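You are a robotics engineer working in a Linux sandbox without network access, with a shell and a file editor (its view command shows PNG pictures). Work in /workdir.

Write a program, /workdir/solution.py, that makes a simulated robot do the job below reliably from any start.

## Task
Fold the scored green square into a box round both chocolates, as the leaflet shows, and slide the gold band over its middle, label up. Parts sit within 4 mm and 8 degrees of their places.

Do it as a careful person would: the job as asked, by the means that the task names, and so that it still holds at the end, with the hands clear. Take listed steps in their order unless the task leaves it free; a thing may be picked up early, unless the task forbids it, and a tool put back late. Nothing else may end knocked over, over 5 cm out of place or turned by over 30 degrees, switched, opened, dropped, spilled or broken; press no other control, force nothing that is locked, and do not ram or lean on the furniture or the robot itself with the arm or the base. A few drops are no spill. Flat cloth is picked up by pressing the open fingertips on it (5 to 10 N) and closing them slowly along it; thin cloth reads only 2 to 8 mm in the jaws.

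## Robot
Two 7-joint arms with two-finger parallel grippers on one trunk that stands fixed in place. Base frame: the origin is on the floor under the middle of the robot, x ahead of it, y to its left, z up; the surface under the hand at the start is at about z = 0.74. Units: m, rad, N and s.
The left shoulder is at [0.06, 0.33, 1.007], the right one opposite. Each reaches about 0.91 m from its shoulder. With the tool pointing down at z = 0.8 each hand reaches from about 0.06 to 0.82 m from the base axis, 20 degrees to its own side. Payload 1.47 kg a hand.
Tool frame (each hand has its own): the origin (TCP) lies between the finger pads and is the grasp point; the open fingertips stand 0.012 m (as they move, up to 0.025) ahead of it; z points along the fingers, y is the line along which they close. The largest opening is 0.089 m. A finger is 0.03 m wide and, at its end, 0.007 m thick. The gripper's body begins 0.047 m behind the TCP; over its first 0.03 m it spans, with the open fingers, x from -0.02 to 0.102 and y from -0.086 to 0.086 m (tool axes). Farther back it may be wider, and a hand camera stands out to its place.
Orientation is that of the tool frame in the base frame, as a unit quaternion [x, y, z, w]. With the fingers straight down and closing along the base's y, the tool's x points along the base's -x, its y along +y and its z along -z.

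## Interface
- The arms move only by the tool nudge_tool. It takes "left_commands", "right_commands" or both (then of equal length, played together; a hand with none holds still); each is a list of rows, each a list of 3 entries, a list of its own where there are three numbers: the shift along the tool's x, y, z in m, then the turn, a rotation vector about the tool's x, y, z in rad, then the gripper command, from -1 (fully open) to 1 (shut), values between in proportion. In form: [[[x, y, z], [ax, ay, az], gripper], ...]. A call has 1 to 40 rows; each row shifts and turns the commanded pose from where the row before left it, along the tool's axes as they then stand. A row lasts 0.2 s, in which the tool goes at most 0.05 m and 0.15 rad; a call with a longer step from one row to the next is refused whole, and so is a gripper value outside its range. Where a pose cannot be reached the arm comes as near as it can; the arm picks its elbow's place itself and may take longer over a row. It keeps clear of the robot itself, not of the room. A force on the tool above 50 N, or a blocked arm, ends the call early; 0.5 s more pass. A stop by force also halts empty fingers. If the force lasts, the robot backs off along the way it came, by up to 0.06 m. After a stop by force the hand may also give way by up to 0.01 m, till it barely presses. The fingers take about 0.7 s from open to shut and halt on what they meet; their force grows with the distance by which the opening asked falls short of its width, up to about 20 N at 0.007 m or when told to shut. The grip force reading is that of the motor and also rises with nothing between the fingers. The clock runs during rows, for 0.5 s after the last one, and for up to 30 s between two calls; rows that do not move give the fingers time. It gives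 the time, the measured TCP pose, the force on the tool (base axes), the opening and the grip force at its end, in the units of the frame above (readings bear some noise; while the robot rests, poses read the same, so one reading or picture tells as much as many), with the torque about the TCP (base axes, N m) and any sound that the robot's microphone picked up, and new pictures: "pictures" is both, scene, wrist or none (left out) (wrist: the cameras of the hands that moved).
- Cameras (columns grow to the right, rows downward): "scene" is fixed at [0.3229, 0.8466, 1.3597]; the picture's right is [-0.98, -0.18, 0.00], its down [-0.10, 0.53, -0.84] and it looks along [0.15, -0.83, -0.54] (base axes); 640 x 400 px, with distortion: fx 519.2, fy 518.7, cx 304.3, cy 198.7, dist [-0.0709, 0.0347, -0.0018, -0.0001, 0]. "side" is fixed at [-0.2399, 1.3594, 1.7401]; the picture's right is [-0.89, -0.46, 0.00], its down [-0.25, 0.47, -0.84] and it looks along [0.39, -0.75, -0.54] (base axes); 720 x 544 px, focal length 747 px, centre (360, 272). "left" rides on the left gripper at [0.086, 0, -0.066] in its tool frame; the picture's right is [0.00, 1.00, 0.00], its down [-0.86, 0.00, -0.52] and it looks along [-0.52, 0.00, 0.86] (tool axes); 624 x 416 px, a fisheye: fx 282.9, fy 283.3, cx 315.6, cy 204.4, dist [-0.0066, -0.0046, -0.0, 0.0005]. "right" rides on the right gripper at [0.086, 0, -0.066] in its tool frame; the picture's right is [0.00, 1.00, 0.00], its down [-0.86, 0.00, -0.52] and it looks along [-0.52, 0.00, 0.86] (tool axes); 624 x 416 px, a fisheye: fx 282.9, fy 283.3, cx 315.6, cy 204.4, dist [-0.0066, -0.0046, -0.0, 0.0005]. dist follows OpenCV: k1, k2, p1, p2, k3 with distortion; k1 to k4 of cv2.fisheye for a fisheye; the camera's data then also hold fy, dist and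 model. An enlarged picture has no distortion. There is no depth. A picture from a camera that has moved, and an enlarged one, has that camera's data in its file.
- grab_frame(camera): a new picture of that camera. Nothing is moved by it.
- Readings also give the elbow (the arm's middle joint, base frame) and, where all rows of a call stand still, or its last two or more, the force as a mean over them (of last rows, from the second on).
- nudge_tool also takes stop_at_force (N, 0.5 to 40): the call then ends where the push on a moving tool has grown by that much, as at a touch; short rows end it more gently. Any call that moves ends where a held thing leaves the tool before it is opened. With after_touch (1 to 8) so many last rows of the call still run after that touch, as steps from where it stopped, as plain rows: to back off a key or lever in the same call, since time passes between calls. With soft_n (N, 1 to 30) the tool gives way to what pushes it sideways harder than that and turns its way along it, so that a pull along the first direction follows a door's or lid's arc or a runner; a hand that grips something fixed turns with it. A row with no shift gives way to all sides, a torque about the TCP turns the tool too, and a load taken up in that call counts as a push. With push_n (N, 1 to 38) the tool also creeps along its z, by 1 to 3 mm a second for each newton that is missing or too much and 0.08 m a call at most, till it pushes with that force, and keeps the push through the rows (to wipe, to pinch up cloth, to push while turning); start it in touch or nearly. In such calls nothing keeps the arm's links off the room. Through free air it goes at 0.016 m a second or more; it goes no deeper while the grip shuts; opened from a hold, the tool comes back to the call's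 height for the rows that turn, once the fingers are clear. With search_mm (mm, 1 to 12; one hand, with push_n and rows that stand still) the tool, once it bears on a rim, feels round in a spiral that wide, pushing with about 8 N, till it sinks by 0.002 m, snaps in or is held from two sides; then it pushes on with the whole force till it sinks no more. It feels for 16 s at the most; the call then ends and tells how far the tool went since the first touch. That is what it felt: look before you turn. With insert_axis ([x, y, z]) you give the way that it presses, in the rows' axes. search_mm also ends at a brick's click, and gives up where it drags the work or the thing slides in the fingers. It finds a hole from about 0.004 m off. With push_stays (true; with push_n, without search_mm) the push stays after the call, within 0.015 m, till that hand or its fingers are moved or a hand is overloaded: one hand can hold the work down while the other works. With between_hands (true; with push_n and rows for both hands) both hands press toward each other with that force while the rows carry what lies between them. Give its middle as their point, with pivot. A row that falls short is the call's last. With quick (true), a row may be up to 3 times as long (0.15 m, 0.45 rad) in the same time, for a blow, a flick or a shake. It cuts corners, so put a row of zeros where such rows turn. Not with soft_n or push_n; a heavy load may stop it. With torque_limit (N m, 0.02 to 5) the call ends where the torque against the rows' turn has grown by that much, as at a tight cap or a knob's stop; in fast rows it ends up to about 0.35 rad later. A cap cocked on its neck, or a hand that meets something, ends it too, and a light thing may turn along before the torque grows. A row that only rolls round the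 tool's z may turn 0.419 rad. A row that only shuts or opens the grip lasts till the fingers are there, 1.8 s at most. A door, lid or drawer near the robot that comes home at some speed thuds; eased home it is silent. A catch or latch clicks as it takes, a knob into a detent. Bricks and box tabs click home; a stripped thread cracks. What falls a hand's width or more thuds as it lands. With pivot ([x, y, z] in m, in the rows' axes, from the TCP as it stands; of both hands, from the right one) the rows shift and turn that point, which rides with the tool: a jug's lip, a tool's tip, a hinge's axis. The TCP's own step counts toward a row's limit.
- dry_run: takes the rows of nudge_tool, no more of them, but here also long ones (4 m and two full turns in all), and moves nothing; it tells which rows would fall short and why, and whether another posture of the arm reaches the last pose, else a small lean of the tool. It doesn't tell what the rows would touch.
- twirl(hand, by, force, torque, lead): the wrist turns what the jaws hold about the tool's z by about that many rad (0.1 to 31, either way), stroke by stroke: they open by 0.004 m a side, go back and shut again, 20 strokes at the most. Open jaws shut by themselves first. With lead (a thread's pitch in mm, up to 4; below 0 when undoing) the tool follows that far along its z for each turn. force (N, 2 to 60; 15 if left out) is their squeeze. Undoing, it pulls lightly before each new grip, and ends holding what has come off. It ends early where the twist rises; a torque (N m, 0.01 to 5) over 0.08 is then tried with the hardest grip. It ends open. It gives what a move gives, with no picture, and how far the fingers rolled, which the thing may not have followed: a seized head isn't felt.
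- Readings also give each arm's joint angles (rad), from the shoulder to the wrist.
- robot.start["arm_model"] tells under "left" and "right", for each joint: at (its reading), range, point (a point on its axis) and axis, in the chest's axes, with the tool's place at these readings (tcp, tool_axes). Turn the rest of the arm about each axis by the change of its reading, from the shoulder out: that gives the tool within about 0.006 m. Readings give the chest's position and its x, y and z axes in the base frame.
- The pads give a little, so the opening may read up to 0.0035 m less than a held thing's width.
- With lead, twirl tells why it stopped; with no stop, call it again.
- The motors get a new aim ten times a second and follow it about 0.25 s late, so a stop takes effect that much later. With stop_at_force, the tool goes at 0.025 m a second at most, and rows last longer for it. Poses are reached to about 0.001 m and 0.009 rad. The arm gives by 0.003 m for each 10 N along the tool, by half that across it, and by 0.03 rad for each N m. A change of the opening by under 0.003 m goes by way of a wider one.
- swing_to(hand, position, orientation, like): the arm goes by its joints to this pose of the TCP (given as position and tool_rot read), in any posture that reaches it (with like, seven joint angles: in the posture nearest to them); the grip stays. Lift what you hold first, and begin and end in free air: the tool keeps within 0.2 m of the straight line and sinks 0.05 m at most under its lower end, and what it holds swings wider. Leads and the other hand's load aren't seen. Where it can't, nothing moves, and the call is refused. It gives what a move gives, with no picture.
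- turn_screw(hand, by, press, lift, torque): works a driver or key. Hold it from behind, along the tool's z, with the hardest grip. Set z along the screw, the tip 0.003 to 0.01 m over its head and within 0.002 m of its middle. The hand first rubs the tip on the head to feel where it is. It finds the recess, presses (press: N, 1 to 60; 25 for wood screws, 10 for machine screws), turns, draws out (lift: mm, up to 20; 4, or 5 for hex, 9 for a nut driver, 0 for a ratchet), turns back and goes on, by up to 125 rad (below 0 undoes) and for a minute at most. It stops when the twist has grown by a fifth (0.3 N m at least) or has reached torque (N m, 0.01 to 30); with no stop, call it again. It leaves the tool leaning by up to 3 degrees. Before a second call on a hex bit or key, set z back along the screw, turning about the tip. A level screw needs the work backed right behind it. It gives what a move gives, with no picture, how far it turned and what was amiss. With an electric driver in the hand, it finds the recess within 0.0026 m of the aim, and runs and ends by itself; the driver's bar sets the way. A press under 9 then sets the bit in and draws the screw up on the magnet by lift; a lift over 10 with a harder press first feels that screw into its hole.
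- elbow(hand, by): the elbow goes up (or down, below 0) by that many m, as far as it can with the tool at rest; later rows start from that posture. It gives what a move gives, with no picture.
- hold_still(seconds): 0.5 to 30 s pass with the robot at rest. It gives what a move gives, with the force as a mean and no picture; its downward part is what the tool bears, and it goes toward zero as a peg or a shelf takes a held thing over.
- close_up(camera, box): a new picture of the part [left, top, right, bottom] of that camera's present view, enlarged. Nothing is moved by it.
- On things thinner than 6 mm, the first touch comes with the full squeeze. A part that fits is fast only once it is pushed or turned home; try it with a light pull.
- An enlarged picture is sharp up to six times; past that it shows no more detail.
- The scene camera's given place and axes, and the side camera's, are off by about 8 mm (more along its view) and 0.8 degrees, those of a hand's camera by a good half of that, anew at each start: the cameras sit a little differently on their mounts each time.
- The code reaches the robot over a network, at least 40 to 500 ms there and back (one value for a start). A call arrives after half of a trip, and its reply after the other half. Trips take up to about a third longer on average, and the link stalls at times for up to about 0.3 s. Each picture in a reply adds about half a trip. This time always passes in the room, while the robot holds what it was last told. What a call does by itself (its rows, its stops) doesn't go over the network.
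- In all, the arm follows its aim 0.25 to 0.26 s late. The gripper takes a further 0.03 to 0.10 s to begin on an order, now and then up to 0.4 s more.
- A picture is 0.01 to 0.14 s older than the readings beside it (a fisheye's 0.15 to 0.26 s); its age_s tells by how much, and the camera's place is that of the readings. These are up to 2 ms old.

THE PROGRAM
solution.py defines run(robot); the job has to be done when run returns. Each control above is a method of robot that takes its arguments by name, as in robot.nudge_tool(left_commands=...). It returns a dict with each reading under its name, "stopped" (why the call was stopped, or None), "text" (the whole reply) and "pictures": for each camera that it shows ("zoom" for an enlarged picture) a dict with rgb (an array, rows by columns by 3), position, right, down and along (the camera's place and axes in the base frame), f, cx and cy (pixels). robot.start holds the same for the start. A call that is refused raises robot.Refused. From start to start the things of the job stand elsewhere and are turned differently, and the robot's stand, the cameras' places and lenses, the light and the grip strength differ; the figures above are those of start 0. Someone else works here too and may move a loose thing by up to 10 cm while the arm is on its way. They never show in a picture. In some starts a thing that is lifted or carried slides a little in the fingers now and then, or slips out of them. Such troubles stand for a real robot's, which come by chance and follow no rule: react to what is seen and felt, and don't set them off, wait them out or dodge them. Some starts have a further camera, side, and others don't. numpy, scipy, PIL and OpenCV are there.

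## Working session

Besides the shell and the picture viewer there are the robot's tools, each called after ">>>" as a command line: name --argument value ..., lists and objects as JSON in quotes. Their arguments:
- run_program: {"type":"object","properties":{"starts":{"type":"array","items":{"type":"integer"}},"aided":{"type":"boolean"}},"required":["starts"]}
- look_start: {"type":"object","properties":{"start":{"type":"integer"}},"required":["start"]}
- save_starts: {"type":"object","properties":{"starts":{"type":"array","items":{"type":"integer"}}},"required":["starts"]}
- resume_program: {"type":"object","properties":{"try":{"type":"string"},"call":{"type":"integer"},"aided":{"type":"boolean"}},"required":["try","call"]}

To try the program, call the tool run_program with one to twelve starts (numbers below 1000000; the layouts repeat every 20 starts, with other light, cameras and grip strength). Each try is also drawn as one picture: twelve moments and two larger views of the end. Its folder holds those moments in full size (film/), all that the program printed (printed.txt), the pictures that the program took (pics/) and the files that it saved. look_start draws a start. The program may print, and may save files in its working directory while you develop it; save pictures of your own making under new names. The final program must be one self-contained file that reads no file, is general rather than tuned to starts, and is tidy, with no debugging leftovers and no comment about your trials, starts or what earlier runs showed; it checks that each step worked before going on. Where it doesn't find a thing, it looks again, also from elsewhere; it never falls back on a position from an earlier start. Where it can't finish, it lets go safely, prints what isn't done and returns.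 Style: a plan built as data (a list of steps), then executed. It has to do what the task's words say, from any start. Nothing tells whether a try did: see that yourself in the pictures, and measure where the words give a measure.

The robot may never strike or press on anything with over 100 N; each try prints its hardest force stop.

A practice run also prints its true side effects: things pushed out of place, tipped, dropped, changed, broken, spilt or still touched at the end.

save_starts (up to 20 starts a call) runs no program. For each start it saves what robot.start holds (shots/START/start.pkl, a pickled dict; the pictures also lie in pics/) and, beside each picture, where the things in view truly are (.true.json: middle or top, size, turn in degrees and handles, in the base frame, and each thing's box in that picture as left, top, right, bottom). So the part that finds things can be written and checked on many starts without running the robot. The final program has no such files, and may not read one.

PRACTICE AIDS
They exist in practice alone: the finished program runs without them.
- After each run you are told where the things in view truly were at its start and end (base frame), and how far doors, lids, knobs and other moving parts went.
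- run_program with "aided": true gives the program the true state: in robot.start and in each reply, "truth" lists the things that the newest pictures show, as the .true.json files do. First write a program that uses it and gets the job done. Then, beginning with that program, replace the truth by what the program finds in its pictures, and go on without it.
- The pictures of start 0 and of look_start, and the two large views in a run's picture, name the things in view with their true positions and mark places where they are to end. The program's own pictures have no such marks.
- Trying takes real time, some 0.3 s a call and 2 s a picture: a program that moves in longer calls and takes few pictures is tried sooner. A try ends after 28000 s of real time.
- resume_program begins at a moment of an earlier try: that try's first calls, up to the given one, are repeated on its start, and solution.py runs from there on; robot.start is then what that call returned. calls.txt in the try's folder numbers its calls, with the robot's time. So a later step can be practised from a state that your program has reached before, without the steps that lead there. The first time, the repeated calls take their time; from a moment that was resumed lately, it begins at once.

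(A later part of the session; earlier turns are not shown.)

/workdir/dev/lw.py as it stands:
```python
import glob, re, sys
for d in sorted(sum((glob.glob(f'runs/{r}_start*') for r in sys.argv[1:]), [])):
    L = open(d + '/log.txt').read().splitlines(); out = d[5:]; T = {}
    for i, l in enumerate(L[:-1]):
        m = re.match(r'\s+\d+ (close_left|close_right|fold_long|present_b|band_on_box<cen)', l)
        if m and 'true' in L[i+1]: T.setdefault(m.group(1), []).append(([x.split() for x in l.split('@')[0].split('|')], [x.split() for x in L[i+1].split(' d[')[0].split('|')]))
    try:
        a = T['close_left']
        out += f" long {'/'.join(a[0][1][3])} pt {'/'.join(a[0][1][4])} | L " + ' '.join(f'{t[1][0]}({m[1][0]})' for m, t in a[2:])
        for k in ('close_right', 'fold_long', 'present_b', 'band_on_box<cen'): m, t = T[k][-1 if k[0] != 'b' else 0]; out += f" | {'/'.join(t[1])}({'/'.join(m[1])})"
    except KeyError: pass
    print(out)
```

View /workdir/runs/045_start42/film.png

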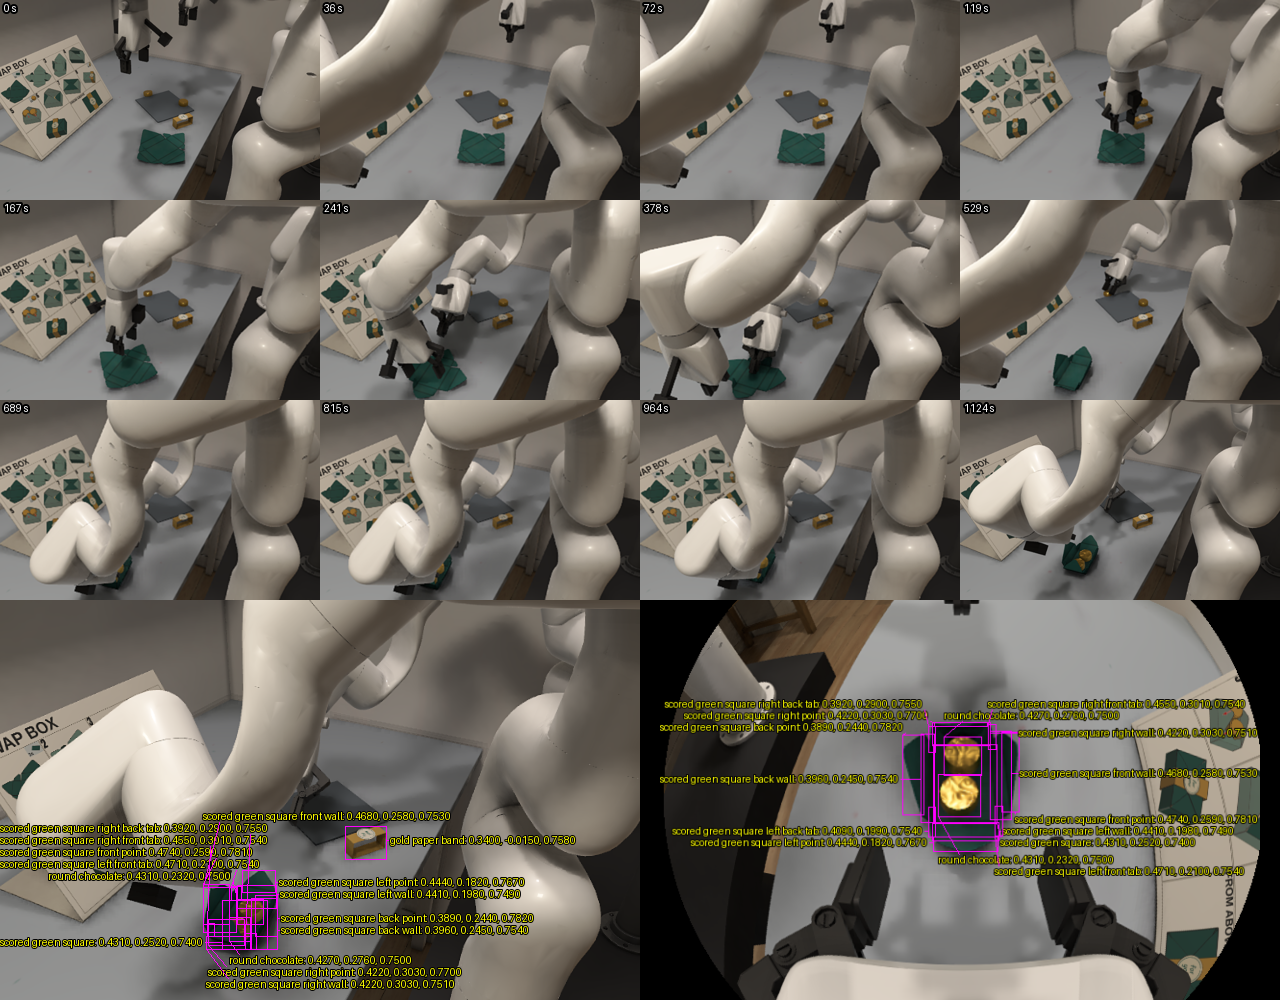

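```bash
cd /workdir; python3 dev/lw.py 037 038 039 040 042 043 044 2>/dev/null | cut -c1-170; sed -n 95,131p runs/045_start42/log.txt | grep -v true | cut -c1-200; cat runs/045_start42/calls.txt | sed -n 345,375p | cut -c1-160
```

```text
037_start26 long 74/73 pt 0/-2 | L 96(93) 96(96) | 94/96(93/96) | 94/96(95/96)
037_start27 long 70/71 pt 1/7 | L 96(95) 96(96) | 96/96(95/97) | 96/96(96/97)
037_start30 long 68/74 pt 13/-1 | L 96(92) 96(97) | 95/96(95/96) | 94/96(95/96)
037_start31 long 73/71 pt 5/5 | L 95(93) 96(97) | 95/96(95/96) | 95/96(97/96)
037_start33 long 73/69 pt 2/12 | L 96(95) 96(97) | 96/96(95/96) | 96/96(97/96)
037_start40 long 74/73 pt -1/-1 | L 96(95) 96(97) | 95/96(94/97) | 95/96(96/96)
037_start42 long 75/71 pt -2/3 | L 96(95) 96(96) | 94/96(93/96) | 94/96(95/96)
037_start45 long 74/72 pt -1/6 | L 95(93) 96(98) | 94/96(95/97) | 94/96(96/97)
038_start24 long 69/73 pt 13/-2 | L 96(93) 96(98) | 94/96(94/96) | 94/96(97/97) | 94/96(96/97) | 94/96(96/96)
038_start28 long 73/74 pt 4/-1 | L 96(95) 96(97) | 94/96(94/95) | 94/96(96/96) | 94/96(95/96) | 94/96(93/92)
038_start32 long 74/74 pt -2/-1 | L 95(94) 96(97) | 95/96(94/96) | 95/96(96/97) | 94/95(94/96) | 94/95(94/94)
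038_start33 long 74/68 pt -1/14 | L 94(93) 93(95) | 93/96(93/96) | 92/96(95/96) | 92/96(93/95) | 92/95(94/94)
038_start35 long 69/70 pt 14/3 | L 92(91) 92(93) | 92/96(91/97) | 92/96(93/95) | 92/96(94/96) | 92/96(93/94)
038_start36 long 72/71 pt -1/6 | L 96(92) 96(96) | 94/96(93/95) | 94/96(95/97) | 94/96(95/97) | 94/96(94/96)
038_start37 long 69/73 pt 10/2 | L 96(92) 96(96) | 94/96(93/96) | 95/96(95/96) | 95/96(95/96) | 95/96(93/94)
038_start38 long 74/74 pt -2/-2 | L 96(95) 96(97) | 95/96(96/96) | 95/96(97/98) | 95/96(96/97) | 95/96(97/96)
039_start29 long 74/75 pt -2/-1 | L 95(94) 96(97) | 93/96(92/96) | 93/96(96/95) | 92/96(94/97) | 93/96(94/95)
039_start34 long 75/72 pt -1/2 | L 96(94) 96(97) | 94/96(94/96) | 94/96(96/96) | 94/96(95/97) | 94/96(95/94)
039_start39 long 73/72 pt -1/-1 | L 96(94) 96(96) | 94/96(93/96) | 94/96(96/96) | 94/96(94/96) | 94/96(93/94)
039_start41 long 76/66 pt -1/14 | L 95(91) 95(97) | 94/96(94/97) | 94/96(96/97) | 94/96(96/98) | 95/96(96/96)
040_start34 long 75/70 pt -2/5 | L 96(94) 96(97) | 94/96(94/95) | 94/96(96/97) | 94/96(95/96) | 94/96(95/94)
040_start41 long 73/72 pt -1/-2 | L 96(92) 96(97) | 95/96(95/96) | 95/96(96/97) | 95/96(96/97) | 95/96(96/95)
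042_start51 long 72/67 pt -2/14 | L 96(96) 96(97) | 95/96(94/97) | 95/96(96/96) | 95/96(96/97) | 96/96(95/96)
042_start59 long 75/74 pt -2/0 | L 96(95) 96(97) | 95/96(94/97) | 95/96(96/96) | 95/96(94/97) | 95/96(95/94)
  339 close_left_end<attempt  78  77  79  77 |  39  38 |  19  17 |  73  70 |   1  12 @[420.8 308.1 100.5] F[[0,0,0],[0,0,0]]
  347 close_left_end<attempt  80  79  79  80 |  38  39 |  17  16 |  73  71 |   1  10 @[420.9 307.5 100.6] F[[0,0,0],[0,-1,3]]
  362 close_left_end<attempt  82  87  78  80 |  88  40 |  97  16 |  70  67 |   0   9 @[422.  307.9 100.2] F[[0,-1,3],[0,0,0]]
    squeeze -1 True ask 61.6 w 64.3 f 8.8
  373 close_left_end<attempt  99  99  90 102 |  64  39 |  64  16 | 106 100 |   2   5 @[420.8 309.5 100.3] F[[1,0,0],[0,-1,2]]
!! fold in the left short point: the long walls do not hold the left end in
    loose [] [341.1 -15.4 758.  146.7   0.    0.3]
  409 close_left_end<attempt  80  79  79  78 |  51  38 |  67  18 |  72  71 |   3  12 @[421.5 309.5 100.1] F[[0,0,0],[1,0,0]]
  419 close_left_end<attempt  80  81  79  80 |  47  39 |  72  16 |  73  71 |   2  11 @[421.3 308.9 100. ] F[[0,0,-1],[0,-2,5]]
  439 close_left_end<attempt  78  82  78  80 |  51  40 |  72  16 |  71  68 |   0  10 @[421.7 308.9  99.7] F[[-1,0,4],[0,0,0]]
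    squeeze -1 False ask 61.6 w 60.7 f 2.5
!! fold in the left short point: the fingers do not hold the long walls
    stop 446 let_go<start_afresh<attempt<attempt<run<run<<mod stopped in row 8 (right hand): the held thing left the tool; the comma
    loose [] [340.5 -15.3 757.  146.6   0.    0.5]
  481 close_left_end<attempt  81  78  78  78 |  52  39 |  76  16 |  73  71 |   3  12 @[423.8 285.4  99. ] F[[0,0,1],[0,0,0]]
  490 close_left_end<attempt  79  80  80  80 |  52  39 |  74  16 |  73  72 |   2  11 @[424.1 284.4  98.8] F[[0,0,0],[-2,0,4]]
  510 close_left_end<attempt  73  79  78  79 |  56  40 |  72  16 |  71  68 |   1  10 @[425.1 284.5  98.4] F[[-1,1,6],[0,0,1]]
    squeeze -1 False ask 61.6 w 61.7 f 1.1
!! fold in the left short point: the fingers do not hold the long walls
    loose [] [341.1 -15.1 758.1 146.7   0.   -0.4]
  551 close_left_end<attempt  81  80  78  78 |  51  40 |  73  18 |  73  70 |   4  13 @[431.1 250.4  98.5] F[[0,1,0],[0,0,-1]]
  560 close_left_end<attempt  80  81  80  80 |  52  39 |  74  16 |  73  71 |   1  11 @[431.1 249.7  98.4] F[[0,0,0],[0,0,5]]
  581 close_left_end<attempt  75  81  78  80 |  53  40 |  72  16 |  71  68 |   1  10 @[431.8 249.3  98. ] F[[1,1,4],[0,0,0]]
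    squeeze -1 False ask 59.3 w 60.3 f 2.3
345 660.6 s nudge_tool
346 661.9 s hold_still
347 662.1 s grab_frame
348 665.8 s nudge_tool
349 670.2 s nudge_tool
350 674.2 s nudge_tool
351 675.6 s nudge_tool
352 677.2 s nudge_tool
353 678.6 s nudge_tool
354 680.0 s nudge_tool
355 686.9 s hold_still
356 688.5 s nudge_tool
357 689.9 s nudge_tool
358 691.5 s nudge_tool
359 693.1 s nudge_tool
360 694.8 s nudge_tool
361 696.1 s hold_still
362 696.4 s grab_frame
363 700.1 s nudge_tool
364 702.2 s nudge_tool
365 705.6 s nudge_tool
366 707.7 s nudge_tool
367 709.5 s nudge_tool
368 712.6 s nudge_tool
369 714.0 s nudge_tool
370 715.3 s hold_still
371 715.6 s grab_frame
372 717.0 s hold_still
373 717.3 s grab_frame
374 722.4 s nudge_tool
375 725.2 s nudge_tool
```

```bash
cd /workdir; cat src/c_arms.py; cat src/f_fold.py
```

```text
# ---------------------------------------------------------------- arms

Way = namedtuple('Way', 'place tool width rows', defaults=(None, None, None, 1))
OPEN = 89
SHOULDER = {1: vec(60, 330, 1007), -1: vec(60, -330, 1007)}
WRIST = vec(0, 0, -247)
ELBOW_LIMIT = -385
FINGER_CORNER = vec(-15, 0, finger_reach(0))
POSTURES = {
    (1, 'reach in'): [-0.4, 0.3, 0, 2.2, 1.1, 1.1, -2.7], (-1, 'reach in'): [0.8, 0.6, 0, 1.6, 1.3, 0.7, -2.2],
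    (1, 'end'): [-0.4, 0.1, 0, 2.3, 0.6, 0.9, 0.9], (-1, 'end'): [0.8, 0.5, 0, 1.7, 0.5, 0.8, 1.8],
    (1, 'side'): [0, 0.4, 0, 1.8, 0.1, 1.3, 0.2], (-1, 'side'): [1.0, 0.5, 0, 1.7, -0.5, 0.9, -1.7]}


def lean(out, tilt, camera_under=False):
    """The tool pointing down and leaning back toward a level direction, its camera on top or underneath."""
    x = out if camera_under else -out
    return turn(np.cross(UP, out), tilt) * Rot.from_matrix(np.array([x, np.cross(-UP, x), -UP]).T)


def at(point, tool, part, width=None, rows=1):
    """The waypoint that brings a part of the hand, given in its own axes, to a point."""
    return Way(point - tool.apply(part), tool, width, rows)


def cramp(s, way):
    """By how much a waypoint brings the wrist nearer to the shoulder than the arm can well fold."""
    return max(265 - np.linalg.norm(way.place + way.tool.apply(WRIST) - SHOULDER[s]), 0)


def pause(rows):
    return Way(rows=rows)


class Arms:
    """Both arms, commanded by waypoints in the base frame. Side 1 is the left one and -1 the right one."""

    def __init__(self, robot):
        self.robot, self.reading = robot, robot.start
        self.aim = {s: Way(*self.pose(s), min(self.width(s), OPEN)) for s in SIDES}

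    def pose(self, s):
        return np.array(self.reading[HAND[s] + '_position']) * 1000, Rot.from_quat(self.reading[HAND[s] + '_tool_rot'])

    def where(self, s, part):
        place, tool = self.pose(s)
        return place + tool.apply(part)

    def width(self, s):
        return self.reading[HAND[s] + '_width'] * 1000

    def force(self, s):
        return np.array(self.reading[HAND[s] + '_contact_force'])

    def grip_force(self, s):
        return self.reading[HAND[s] + '_finger_force']

    def by(self, s, shift, rows=1):
        return Way(self.aim[s].place + shift, rows=rows)

    def forget_aim(self, s):
        self.aim[s] = Way(*self.pose(s), self.aim[s].width)

    def spread_out(self, s, ways, step, swivel):
        """Waypoints cut into poses that lie one row apart."""
        last, poses = self.aim[s], []
        for way in ways:
            way = Way(*[old if new is None else new for old, new in zip(last, way)])
            change = (last.tool.inv() * way.tool).as_rotvec()
            count = int(np.ceil(max(way.rows, np.linalg.norm(way.place - last.place) / step, np.linalg.norm(change) / swivel)))
            poses += [Way(last.place + (way.place - last.place) * share, last.tool * Rot.from_rotvec(change * share),
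                          last.width + (way.width - last.width) * share) for share in np.arange(1, count + 1) / count]
            last = way
        return poses

    def rows(self, s, poses):
        rows = []
        for pose in poses:
            last, self.aim[s] = self.aim[s], pose
            rows.append([(last.tool.inv().apply(pose.place - last.place) / 1000).tolist(),
                         (last.tool.inv() * pose.tool).as_rotvec().tolist(), float(np.clip(1 - 2 * pose.width / OPEN, -1, 1))])
        return rows

    def move_both(self, ways, step=30, swivel=0.12, slack=7, **options):
        """Follow each side's waypoints; tell whether the hands arrived, to within the slack."""
        paths = {s: self.spread_out(s, ways[s], step, swivel) for s in ways}
        length = max(map(len, paths.values()))
        paths = {s: path + path[-1:] * (length - len(path)) for s, path in paths.items()}
        for first in range(0, length, 40):
            commands = {HAND[s] + '_commands': self.rows(s, path[first:first + 40]) for s, path in paths.items()}
            self.reading = self.robot.nudge_tool(**commands, **options)
            astray = [s for s in paths if self.reading['stopped'] or np.linalg.norm(self.pose(s)[0] - self.aim[s].place) > slack
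                      or (self.pose(s)[1].inv() * self.aim[s].tool).magnitude() > slack / 140]
            for s in astray:
                self.forget_aim(s)
            if 'held thing left' in (self.reading['stopped'] or ''):
                s = astray[0]
                done = np.argmin([np.linalg.norm(pose.place - self.aim[s].place) for pose in paths[s]])
                return self.move_both({s: path[done:] for s, path in paths.items()}, step, swivel, slack, **options)
            self.tuck_elbow()
            if astray:
                return False
        return True

    def tuck_elbow(self):
        """The right elbow stays off the wall beside the table."""
        if self.reading['right_elbow'][1] * 1000 < ELBOW_LIMIT and self.reading['right_elbow'][2] < 1.28:
            self.reading = {**self.robot.elbow(hand='right', by=0.1), 'stopped': self.reading['stopped']}

    def move(self, s, *ways, **options):
        return self.move_both({s: ways}, **options)

    def travel(self, s, *ways, **options):
        """A move that has to arrive."""
        if not self.move(s, *ways, **options):
            raise Amiss(f'the {HAND[s]} hand did not get through ({self.reading["stopped"] or "out of reach"})')

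    def jaws(self, s, width, wait=0):
        self.move(s, Way(width=width), *[pause(wait)] * (wait > 0))

    def solve(self, s, place, tool, seed):
        """Joint angles near the seed that reach a pose, with the elbow on top and the right one a little inward."""
        model = self.robot.start['arm_model'][HAND[s]]
        chest = np.array(self.robot.start['chest position'])

        def residual(angles):
            turned, shift, joints = np.eye(3), chest, []
            for zero, point, axis, angle in zip(model['at'], model['point'], model['axis'], angles):
                joints.append(turned @ point + shift)
                turned = turned @ cv2.Rodrigues(np.multiply(axis, angle - zero))[0]
                shift = joints[-1] - turned @ point
            twist = cv2.Rodrigues(turned @ np.transpose(model['tool_axes']) @ tool.as_matrix().T)[0].ravel()
            outward = min(joints[3][1] + 0.315, 0)
            return np.concatenate([(turned @ model['tcp'] + shift - place / 1000) * 5, twist, [outward], 0.02 * (angles - seed)])
        low, high = np.transpose(model['range'])
        return least_squares(residual, np.clip(seed, low + 0.05, high - 0.05), bounds=(low, high)).x

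    def swing(self, s, place, tool, posture):
        """Go by the joints into a named posture; 'down' is for a hand that hangs or leans a little."""
        if posture == 'down':
            arm = complex(*(place - SHOULDER[s])[:2])
            seed = [-s * np.angle(arm), 0, 0, 2, 0, 1, s * np.angle(complex(*tool.as_matrix()[:2, 0]) / arm)]
        else:
            seed = POSTURES[s, posture]
        self.reading = self.robot.swing_to(hand=HAND[s], position=(place / 1000).tolist(), orientation=tool.as_quat().tolist(),
                                           like=self.solve(s, place, tool, np.array(seed)).tolist())
        self.forget_aim(s)
        if np.linalg.norm(self.aim[s].place - place) > 10:
            raise Amiss(f'the {HAND[s]} arm did not get into its posture')

    def press(self, directions, force, tries=8):
        """Creep on along each side's direction till it pushes with about this force; tell whether it does."""
        self.move_both({s: [pause(3)] for s in directions})
        for _ in range(tries):
            lack = {s: force + self.force(s) @ direction for s, direction in directions.items()}
            if max(lack.values()) < 0.2 * force:
                return True
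            self.move_both({s: [self.by(s, direction * np.clip(0.38 * lack[s], 0, 1.8)), pause(3)]
                            for s, direction in directions.items()})
        return False

    def shift_exactly(self, shifts, within, against=None):
        """Small shifts, made good by the readings where the joints stick, or where the hand pushed against gives way."""
        def place(s):
            return self.pose(s)[0] - (self.pose(against)[0] if against else 0)
        goals = {s: place(s) + shift for s, shift in shifts.items()}
        along = {s: shift / max(np.linalg.norm(shift), 1e-9) for s, shift in shifts.items()}
        for _ in range(7 if against else 4):
            lack = {s: (goals[s] - place(s)) @ along[s] for s in shifts}
            if max(map(abs, lack.values())) < within or max(np.linalg.norm(self.force(s)) for s in shifts) > 18:
                return
            self.move_both({s: [self.by(s, along[s] * (1 if against else 0.8) * lack[s] * (abs(lack[s]) > within)), pause(3)]
                            for s in shifts}, step=4, slack=25)

    def squeeze(self, s, width, force, least):
        """Shut on something of about this width; tell whether something at least so wide is held."""
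        ask = width - force / 2.9
        for _ in range(3):
            self.jaws(s, ask, wait=3)
            if self.grip_force(s) > 0.7 * force or self.width(s) < least:
                break
            ask = min(ask - 0.5, self.width(s) - force / 2.9)
        return self.holds(s, least)

    def holds(self, s, least):
        return self.width(s) > max(least, self.aim[s].width + 0.6) and self.grip_force(s) > 1.5

    def wait(self, seconds):
        self.reading = self.robot.hold_still(seconds=seconds)

    def photo(self, s):
        self.wait(0.5)
        picture = self.robot.grab_frame(camera=HAND[s])['pictures'][HAND[s]]
        return Photo(s, picture, (*self.pose(-s), self.width(-s)))

    # ------------------------------------------------------------ raising the walls

    def card_is_off(self, distance, angle):
        return np.linalg.norm(self.card[:2] - SPOT[:2]) > distance or abs(self.card[2] - SPOT[2]) > angle

    def bring_card(self):
        """Draw the card to the work place under two fingertips; it follows them with some slip."""
        arms, width, slip = self.arms, 56, 0.22
        tips = vec(0, 0, finger_reach(width))
        if self.folds == dict(zip(HINGES, FLAT)):
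            self.card[2] = nearest_half_turn(self.card[2], SPOT[2])
        if not self.card_is_off(8, 3):
            return
        self.go_home(-1)
        self.settle(1, self.frame(1)(0, 0, 200), lean(heading(self.card[2] - 90), 0, True))
        arms.travel(1, at(self.frame(1)(0, 0, 90), arms.aim[1].tool, tips, width))
        for _ in range(16):
            self.look(1)
            if not self.card_is_off(8, 3):
                return
            shift, swivel = vec(*(SPOT[:2] - self.card[:2]), 0), np.clip(SPOT[2] - self.card[2], -30, 30)
            swivel *= np.linalg.norm(shift) < 110
            shift /= max(1, np.linalg.norm(shift) / 45)
            start = self.frame(1).origin - shift * slip
            tool = lean(heading(self.card[2] - 90 - swivel * slip), 0, True)
            arms.travel(1, at(start + UP * 30, tool, tips, width), at(start + UP * 12, tool, tips))
            arms.move(1, at(start - UP * 0.5, tool, tips), step=3, stop_at_force=8)
            arms.press({1: -UP}, 6)
            arms.move(1, Way(arms.aim[1].place + shift * (1 + 2 * slip), turn(UP, swivel * (1 + 2 * slip)) * tool), step=6, swivel=0.05)
            arms.move(1, Way(arms.aim[1].place + UP * 3, width=width + 6))
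            arms.travel(1, arms.by(1, UP * 85))
        raise Amiss('the card does not follow the fingers')

    def pin(self, s, x, y, tilt, worker_posture):
        """One hand pins the card's base down, while the other gets ready to fold."""
        arms = self.arms
        self.stand_by(s)
        self.look(s)
        if self.card_is_off(20, 10):
            self.bring_card()
            self.stand_by(-s, worker_posture)
            self.stand_by(s)
            self.look(s)
        self.stand_by(-s, worker_posture)
        card = self.frame(s)
        tool = lean(card.x, tilt)
        arms.travel(s, at(card(x + 30, y, 90), tool, FINGER_CORNER, 0), at(card(x, y, 40), tool, FINGER_CORNER),
                    at(card(x, y, 8), tool, FINGER_CORNER))
        arms.move(s, at(card(x, y, -0.3), tool, FINGER_CORNER), step=3)
        pressed = arms.press({s: -UP}, 5)
        self.look(s)
        if not pressed or np.linalg.norm(self.frame(s).local(arms.where(s, FINGER_CORNER)) - (x, y, 0)) > 6:
            raise Amiss('the finger does not pin the card where it should')

    def fold_till(self, s, stroke, hinge, least, expect):
        """Repeat a stroke till the pinning hand's camera shows that the fold has taken."""
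        for _ in range(TRIES):
            stroke()
            self.look(-s, expect=expect)
            if self.fold_of(*hinge) >= least:
                self.folds |= expect
                return
        raise Amiss(f'the {hinge[0]} does not stay up')

    def unpin(self, s):
        self.arms.travel(s, self.arms.by(s, UP * 25), self.arms.by(s, UP * 90 + self.frame(s).x * 40), step=15)

    def tab_stroke(self, s, k):
        """One open finger slides under the tab and lays it well over, since it springs back."""
        card, tilt = self.frame(s), 6 if k > 0 else 20
        tool = turn(np.cross(UP, card.y * k), tilt) * lean(card.x, 0, True)
        part = vec(0, OPEN / 2 * np.sign(tool.apply([0, 1, 0]) @ card.y * k), finger_reach(OPEN))
        low = 2 + 7 * sin(tilt)

        def tip(out, z, rows=1):
            return at(card(62, k * (30.4 + out), z), tool, part, OPEN, rows)
        self.arms.jaws(s, OPEN)
        self.arms.travel(s, tip(28, 50), tip(26, low))
        self.arms.move(s, tip(19.5 - tilt / 20, low), tip(17, 7.5), tip(14, 11.5), tip(9, 14), step=2)
        self.arms.move(s, *[tip(15 * cos(a), 2 + 15 * sin(a)) for a in range(70, 131, 15)], pause(12), step=3)
        self.arms.travel(s, tip(-8, 22), tip(0, 50), step=10)

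    def wall_stroke(self, s, kind):
        """The shut fingers lift a flap by its point, then push its wall well over."""
        card = self.frame(s)
        out, edge, reach, over = (card.x, 45, 53.5, 98) if kind == 'end' else (-card.y, 32, 65, 140)

        def tip(far, z, tilt):
            aside = np.clip(18 - far, 0, 30) * (kind == 'side')
            return at(card(aside, 0, z) + out * (edge + far), lean(out, tilt, True), FINGER_CORNER, 0)
        self.arms.travel(s, tip(reach + 25, 70, 12), tip(reach + 8, 8.5, 12))
        self.arms.move(s, tip(reach - 1, 8.5, 12), tip(reach - 5, 15, 20), tip(reach - 12, 23, 25), step=3)
        arc = [tip(0.5 + 21 * cos(a), 0.8 + 21 * sin(a), 25) for a in np.linspace(85, over, 5)]
        self.arms.move(s, tip(20, 22, 25), *arc, pause(12), step=4)
        self.arms.travel(s, tip(5, 23, 25), tip(35, 26, 25), tip(48, 50, 16), tip(50, 90, 10), step=15)

    def fold_tabs(self, s):
        self.pin(-s, 24, 0, 53, 'end')
        for k in SIDES:
            hinge = ('tab', s, k * s)
            self.fold_till(s, lambda: self.tab_stroke(s, k), hinge, 55, {hinge: 70})
        self.unpin(-s)

    def raise_end_wall(self, s):
        self.pin(-s, *((4, 0, 45) if self.folds['end wall', -s] > 30 else (24, 0, 53)), 'end')
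        self.fold_till(s, lambda: self.wall_stroke(s, 'end'), ('end wall', s), 35, {('end wall', s): 50})
        self.unpin(-s)

    def raise_side_wall(self, s):
        self.pin(-s, 12, -16, 42, 'side')
        expect = {('side wall', -s): 72, ('side point', -s): 3}
        expect |= {('end wall', end): 39 for end in SIDES} | {('tab', end, -s): 81 for end in SIDES}
        self.fold_till(s, lambda: self.wall_stroke(s, 'side'), ('side wall', -s), 60, expect)
        self.unpin(-s)
        self.stand_by(s)
```

```bash
cd /workdir; for d in runs/043_start* runs/044_start* runs/038_start35 runs/038_start33; do echo $d; grep -A1 'close_left' $d/log.txt | grep -v '^--' | sed -n 3,8p | cut -c1-150; done; grep -n 'stop' runs/045_start42/log.txt | cut -c1-260; cat dev/dbg.py
```

```text
runs/043_start59
runs/044_start26
  399 close_left_end<attempt  80  81  81  80 |  39  39 |  16  16 |  73  71 |   1  -1 @[418.7 306.  103.4] F[[1,0,0],[-1,-2,6]]
      true                    81  81  82  81 |  40  40 |  18  18 |  74  72 |  -0  -1 d[-0.3 -0.  -0.6] choc [[-21, -1], [21, 0]]
  416 close_left_end<attempt  87  88  80  79 |  95  41 |  97  16 |  70  70 |  -0  -1 @[419.5 306.6 102.9] F[[0,0,6],[-1,0,0]]
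      true                    88  88  82  81 |  96  40 |  97  18 |  71  70 |  -0  -1 d[ 0.5 -0.4 -1.1] choc [[-21, 0], [21, 0]]
  427 close_left_end<attempt  90  90  85  90 |  97  38 |  65  16 |  89  91 |   3   2 @[419.4 307.7 103.1] F[[0,1,0],[0,1,1]]
      true                   105 110  90  91 |  96  40 |  64  18 |  91  92 |   1   1 d[0.4 0.7 0.1] choc [[-22, 0], [21, 0]]
runs/044_start33
  328 close_left_end<attempt  80  80  79  79 |  38  38 |  16  16 |  72  71 |   1   8 @[418.9 307.  103.5] F[[0,1,0],[0,0,3]]
      true                    81  79  81  80 |  40  40 |  18  18 |  74  71 |  -1  10 d[ 0.9 -1.   0.5] choc [[-20, 1], [23, 1]]
  343 close_left_end<attempt  87  88  80  80 |  95  40 |  97  16 |  70  69 |  -0   7 @[419.3 306.6 103.3] F[[0,0,5],[0,0,0]]
      true                    88  88  81  80 |  94  40 |  99  18 |  71  68 |  -1  10 d[ 0.3 -1.4  0.3] choc [[-20, 1], [23, 0]]
  354 close_left_end<attempt  90  90  91  84 |  95  37 |  65  16 |  91  90 |   1  11 @[418.8 308.1 103.3] F[[0,1,0],[0,-1,1]]
      true                   114 113  91  91 |  94  40 |  64  18 |  92  92 |  -0  10 d[-0.2 -0.9  0.3] choc [[-22, 1], [22, 0]]
runs/044_start34
  354 close_left_end<attempt  80  80  81  80 |  38  39 |  16  16 |  73  72 |  -1   1 @[416.6 310.3 102.6] F[[1,0,0],[-1,-1,6]]
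      true                    80  80  82  81 |  40  40 |  18  18 |  73  72 |  -1   1 d[ 0.6 -0.7 -0.4] choc [[22, 1], [-20, 1]]
  370 close_left_end<attempt  88  86  80  80 |  93  40 |  97  16 |  69  69 |  -1   1 @[417.4 310.9 102.3] F[[0,-1,3],[0,0,0]]
      true                    88  88  82  80 |  96  40 |  98  18 |  70  69 |  -1   1 d[ 0.4 -1.1 -0.7] choc [[23, 1], [-21, 2]]
  381 close_left_end<attempt  90  90  85  88 |  98  37 |  65  17 |  90  90 |   3   3 @[416.5 312.5 102.6] F[[-1,0,0],[-2,0,0]]
      true                   109 101  91  90 |  96  40 |  65  18 |  92  91 |   1   2 d[-0.5  0.5  0.6] choc [[21, 0], [-22, 2]]
runs/044_start38
  317 close_left_end<attempt  78  79  78  78 |  37  38 |  16  16 |  70  69 |  10   3 @[419.4 304.7 104.4] F[[1,-1,0],[-2,-1,4]]
      true                    76  79  78  79 |  40  40 |  18  18 |  69  70 |  13   2 d[-0.6 -1.3 -0.6] choc [[21, 1], [-19, -1]]
  334 close_left_end<attempt  85  86  79  78 |  93  40 |  97  16 |  67  67 |   9   2 @[420.  304.9 104.5] F[[-1,0,5],[0,0,0]]
      true                    87  88  78  79 |  94  41 | 100  18 |  65  67 |  13   2 d[ 0.  -1.1 -0.5] choc [[22, 1], [-20, 0]]
  345 close_left_end<attempt  90  90  83  89 |  95  39 |  65  17 |  92  90 |  13   5 @[419.  306.4 104.1] F[[0,0,-1],[0,0,2]]
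      true                   111 111  91  91 |  94  40 |  66  18 |  92  92 |  15   4 d[ 0.  -0.6  0.1] choc [[21, 1], [-19, 0]]
runs/044_start42
  344 close_left_end<attempt  79  78  79  78 |  37  38 |  17  16 |  71  68 |   4   9 @[423.1 304.4 103.6] F[[0,0,0],[-1,-1,5]]
      true                    80  74  82  75 |  39  40 |  18  18 |  72  65 |   3  14 d[ 1.1 -0.6 -0.4] choc [[22, -1], [-20, 1]]
  362 close_left_end<attempt  82  88  78  79 |  87  41 |  97  17 |  69  65 |   2   8 @[425.1 304.8 103. ] F[[-2,-1,4],[0,0,0]]
      true                    86  84  81  75 |  89  40 | 104  18 |  70  60 |   3  14 d[ 1.1 -1.2  0. ] choc [[23, 0], [-20, 2]]
  373 close_left_end<attempt  90  90  86  87 |  90  39 |  65  17 |  90  91 |   6  13 @[425.2 307.6 104.1] F[[0,0,-1],[0,0,0]]
      true                   112 106  91  90 |  89  39 |  64  18 |  92  91 |   4  16 d[ 0.2 -0.4  0.1] choc [[22, -1], [-21, 1]]
runs/044_start59
  357 close_left_end<attempt  81  81  81  80 |  38  39 |  17  16 |  74  72 |   0   0 @[415.7 305.9 102.2] F[[0,1,0],[-1,-1,4]]
      true                    82  82  82  82 |  40  39 |  18  18 |  74  74 |  -1  -1 d[-0.3 -1.1 -0.8] choc [[20, -2], [-21, 0]]
  373 close_left_end<attempt  89  88  79  80 |  95  40 |  97  16 |  71  70 |   0   0 @[416.3 305.9 102. ] F[[-1,0,3],[1,0,0]]
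      true                    88  88  82  82 |  96  39 |  97  18 |  72  71 |  -1  -1 d[-0.7 -1.1 -1. ] choc [[20, -1], [-22, 2]]
  384 close_left_end<attempt  90  90  83  90 |  97  38 |  65  16 |  89  92 |   2   1 @[415.7 307.7 101.6] F[[1,1,0],[0,-1,3]]
      true                   100 110  90  91 |  96  39 |  66  18 |  91  92 |  -0   0 d[ 0.7 -0.3 -0.4] choc [[20, 0], [-23, 2]]
runs/038_start35
  343 close_left_end<attempt  78  79  79  79 |  38  38 |  16  16 |  71  70 |  10   2 @[420.9 299.8 104.7] F[[0,0,0],[0,-1,3]]
      true                    76  79  77  79 |  40  40 |  18  18 |  69  70 |  14   3 d[ 0.9 -0.2 -0.3] choc [[23, -2], [-22, -1]]
  358 close_left_end<attempt  86  84  78  78 |  91  40 |  97  16 |  67  67 |   8   2 @[421.4 299.9 104.5] F[[-1,0,4],[0,0,0]]
      true                    86  87  77  79 |  92  40 | 101  18 |  64  67 |  14   3 d[ 0.4 -0.1 -0.5] choc [[23, -1], [-23, 0]]
  369 close_left_end<attempt  90  90  90  87 |  93  38 |  65  16 |  92  90 |  14   5 @[421.1 301.  105. ] F[[0,0,0],[1,0,0]]
      true                   105 111  90  91 |  92  39 |  66  18 |  91  92 |  14   4 d[ 0.1  1.  -0. ] choc [[22, -3], [-23, 0]]
runs/038_start33
  329 close_left_end<attempt  80  80  79  78 |  38  38 |  16  16 |  72  70 |   0  10 @[418.9 305.3 103.9] F[[1,0,1],[-1,-1,6]]
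      true                    81  78  82  77 |  40  39 |  18  18 |  74  68 |  -1  14 d[ 0.9 -0.7 -0.1] choc [[-20, 1], [23, -1]]
  347 close_left_end<attempt  86  90  78  79 |  93  39 |  97  16 |  69  68 |   0   8 @[419.5 305.8 103.7] F[[-1,0,3],[1,0,0]]
      true                    88  87  82  77 |  94  39 | 100  18 |  71  64 |  -1  14 d[ 0.5 -1.2 -0.3] choc [[-20, 2], [23, 0]]
  358 close_left_end<attempt  90  90  89  90 |  95  38 |  65  16 |  91  91 |   2  14 @[418.9 307.2 104.6] F[[-1,-1,0],[-1,0,1]]
      true                   116 112  91  91 |  93  39 |  65  18 |  92  92 |   0  16 d[-0.1  0.2  0.6] choc [[-22, 1], [22, -2]]
13:    stop 95 bring_card<attempt<attempt<run<run<<module><_run stopped in row 16 (left hand): the force on the tool passed its limit 
74:    stop 278 set_down<pack_chocolate<attempt<attempt<run<run< stopped in row 12 (right hand): the force on the tool changed by as mu
114:    stop 446 let_go<start_afresh<attempt<attempt<run<run<<mod stopped in row 8 (right hand): the held thing left the tool; the comma
133:    stop 589 set_down<let_go<run<run<<module><_run_code<_run_ stopped in row 3 (right hand): the force on the tool changed by as muc

# ---- debug wrapper (development only)
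import pickle, time, traceback, sys
np.set_printoptions(precision=1, suppress=True, linewidth=200)
LOG, ELB, REC = [], [], []
def log(*a): LOG.append(' '.join(str(x) for x in a))
class Spy:
    def __init__(s, robot): s.robot, s.start, s.Refused, s.n, s.T, s.choc, s.t = robot, robot.start, robot.Refused, 0, {}, [], 0
    def __getattr__(s, k):
        def f(**kw):
            s.n += 1; r = getattr(s.robot, k)(**kw); s.t = r.get('t', s.t)
            t = r.get('truth')
            if t:
                t = t['things'] if isinstance(t, dict) else t
                s.T.update({x['name'].replace('scored green square ', ''): x for x in t})
                s.choc = [np.array(x['centre']) * 1000 for x in t if 'choc' in x['name']]
            if 'left_elbow' in r and k != 'grab_frame' and k != 'hold_still':
                ELB.append(f"{s.n} {caller()[:30]:30s} " + ' '.join(f"{h[0]} {np.round(np.array(r[h + '_position']) * 1000).astype(int).tolist()} e{np.round(np.array(r[h + '_elbow']) * 1000).astype(int).tolist()} q{np.round(r[h + '_joint angles'], 1).tolist()}" for h in ('left', 'right')).replace(', ', ','))
            if r.get('stopped'): log('    stop', s.n, caller(), r['stopped'][:70])
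            return r
        return f
def caller():
    return '<'.join(f.name for f in traceback.extract_stack()[::-1] if f.name not in ('f', 'caller', 'move', 'move_both', 'travel', 'w', '<lambda>', 'wrapped'))[:48]
def true_card(spy, yaw):
    c = spy.T.get('scored green square')
    if not c: return None
    flip = 1 if cos(c['yaw'] - yaw) > 0 else -1
    E, S = {flip: 'right', -flip: 'left'}, {flip: 'back', -flip: 'front'}
    nm = lambda h: f'{E[h[1]]} {S[h[2]]} tab' if h[0] == 'tab' else (E if h[0][0] == 'e' else S)[h[1]] + ' ' + h[0].split()[1]
    return np.array([c['centre'][0] * 1000, c['centre'][1] * 1000, nearest_half_turn(c['yaw'], yaw), 0] + [spy.T.get(nm(h), {}).get('now', np.nan) for h in HINGES])
def fmt(x): return ' '.join('%3.0f' % v + (' |' if i in (3, 5, 7, 9) else '') for i, v in enumerate(x[4:]))
def hook(cls, name, after):
    old = getattr(cls, name)
    def w(self, *a, **k):
        r = old(self, *a, **k)
        try: after(self, r, *a, **k)
        except Exception as e: log('hook error', name, e)
        return r
    setattr(cls, name, w)
def after_look(j, r, *a, **k):
    t = true_card(SPY, j.card[2]); F = np.round([j.arms.force(s) for s in SIDES]).astype(int).tolist()
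    log(f'  {SPY.n:3d} {caller()[11:].replace("look<", "")[:22]:22s} {fmt(j.card)} @{j.card[:3]} F{F}'.replace(', ', ','))
    if t is not None: log(f'      {"true":22s} {fmt(t)} d{j.card[:3] - t[:3]}', 'choc', [j.frame(1).local(c)[:2].round().astype(int).tolist() for c in SPY.choc if j.in_box(c)])
def after_choc(e, r, *a, **k):
    if 'search' in caller(): return
    log('    choc', r[0], '%.2f' % r[1], 'err', min((r[0] - c for c in SPY.choc), key=np.linalg.norm) if SPY.choc else '')
def after_band(e, r, *a, **k):
    if 'search' in caller(): return
    b = SPY.T.get('gold paper band')
    log('    band', r[0], '%.2f' % r[1], *(('err', r[0][:3] - np.array(b['centre']) * 1000, '%.1f' % nearest_half_turn(r[0][3] - b['yaw'], 0), 'tilt', b['tilt']) if b else ()))
hook(Job, 'look', after_look); hook(Eyes, 'track_chocolate', after_choc); hook(Eyes, 'track_band', after_band)
hook(Arms, 'squeeze', lambda a, r, s, *x: log('    squeeze', s, r, 'ask %.1f w %.1f f %.1f' % (a.aim[s].width, a.width(s), a.grip_force(s))))
hook(Job, 'calibrate', lambda j, r, s: log('    mount', s, j.eyes.mount[s].round(2).tolist(), j.card[:3]))
hook(Job, 'find_loose_things', lambda j, r: log('    loose', j.loose, j.band))
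hook(Job, 'band_on_box', lambda j, r: log('    band on box', r))
hook(Arms, 'shift_exactly', lambda a, r, *x, **k: log('    shifted', [a.pose(s)[0] for s in x[0]]))
hook(Arms, 'press', lambda a, r, d, f, *x: r or log('    PRESS short', caller(), f, [a.force(s) for s in d]))
hook(Arms, 'move_both', lambda a, r, w, *x, **k: r or a.reading['stopped'] or log('    SHORT', SPY.n, caller(), [(a.pose(s)[0], a.reading[HAND[s] + '_joint angles']) for s in w], ''))
def tag(a, r, s): r.call = SPY.n
hook(Arms, 'photo', tag)
def rec(name):
    def after(e, r, photos, *a, **k):
        if caller().count('search') < (2 if 'search' in name else 1):
            REC.append(dict(n=SPY.n, name=name, photos=[(p.call, p.other_hand) for p in photos], args=[x for x in a if not callable(x)], mount=dict(e.mount), r=r, T=dict(SPY.T), choc=SPY.choc))
    hook(Eyes, name, after)
for nm in ('track_card', 'track_chocolate', 'track_band', 'search_card', 'search_chocolates', 'search_band'): rec(nm)
hook(Job, 'push_band', lambda j, r, *w: log('    slide', caller()[5:].split('<')[0], j.frame(-1).local(j.arms.pose(-1)[0] - j.arms.pose(1)[0] + j.frame(-1).origin), '%.1f' % r, j.arms.force(-1), 'left', j.arms.pose(1)[0], j.arms.force(1)))
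hook(Eyes, 'bare_share', lambda e, r, *a: log('    bare %.2f' % r))
_attempt, _run, _print = attempt, run, print
def print(*a): log('!!', *a); _print(SPY.n, *a)
def attempt(job, step):
    log(f'== {step.name} (call {SPY.n}, {SPY.t:.0f} s)'); return _attempt(job, step)
def run(robot):
    global SPY
    SPY = Spy(robot)
    try: _run(SPY)
    except Exception: log(traceback.format_exc()); raise
    finally:
        open('log.txt', 'w').write('\n'.join(LOG) + '\n'); open('elbows.txt', 'w').write('\n'.join(ELB) + '\n'); pickle.dump(REC, open('rec.pkl', 'wb'))grep: runs/043_start59/log.txt: No such file or directory
```

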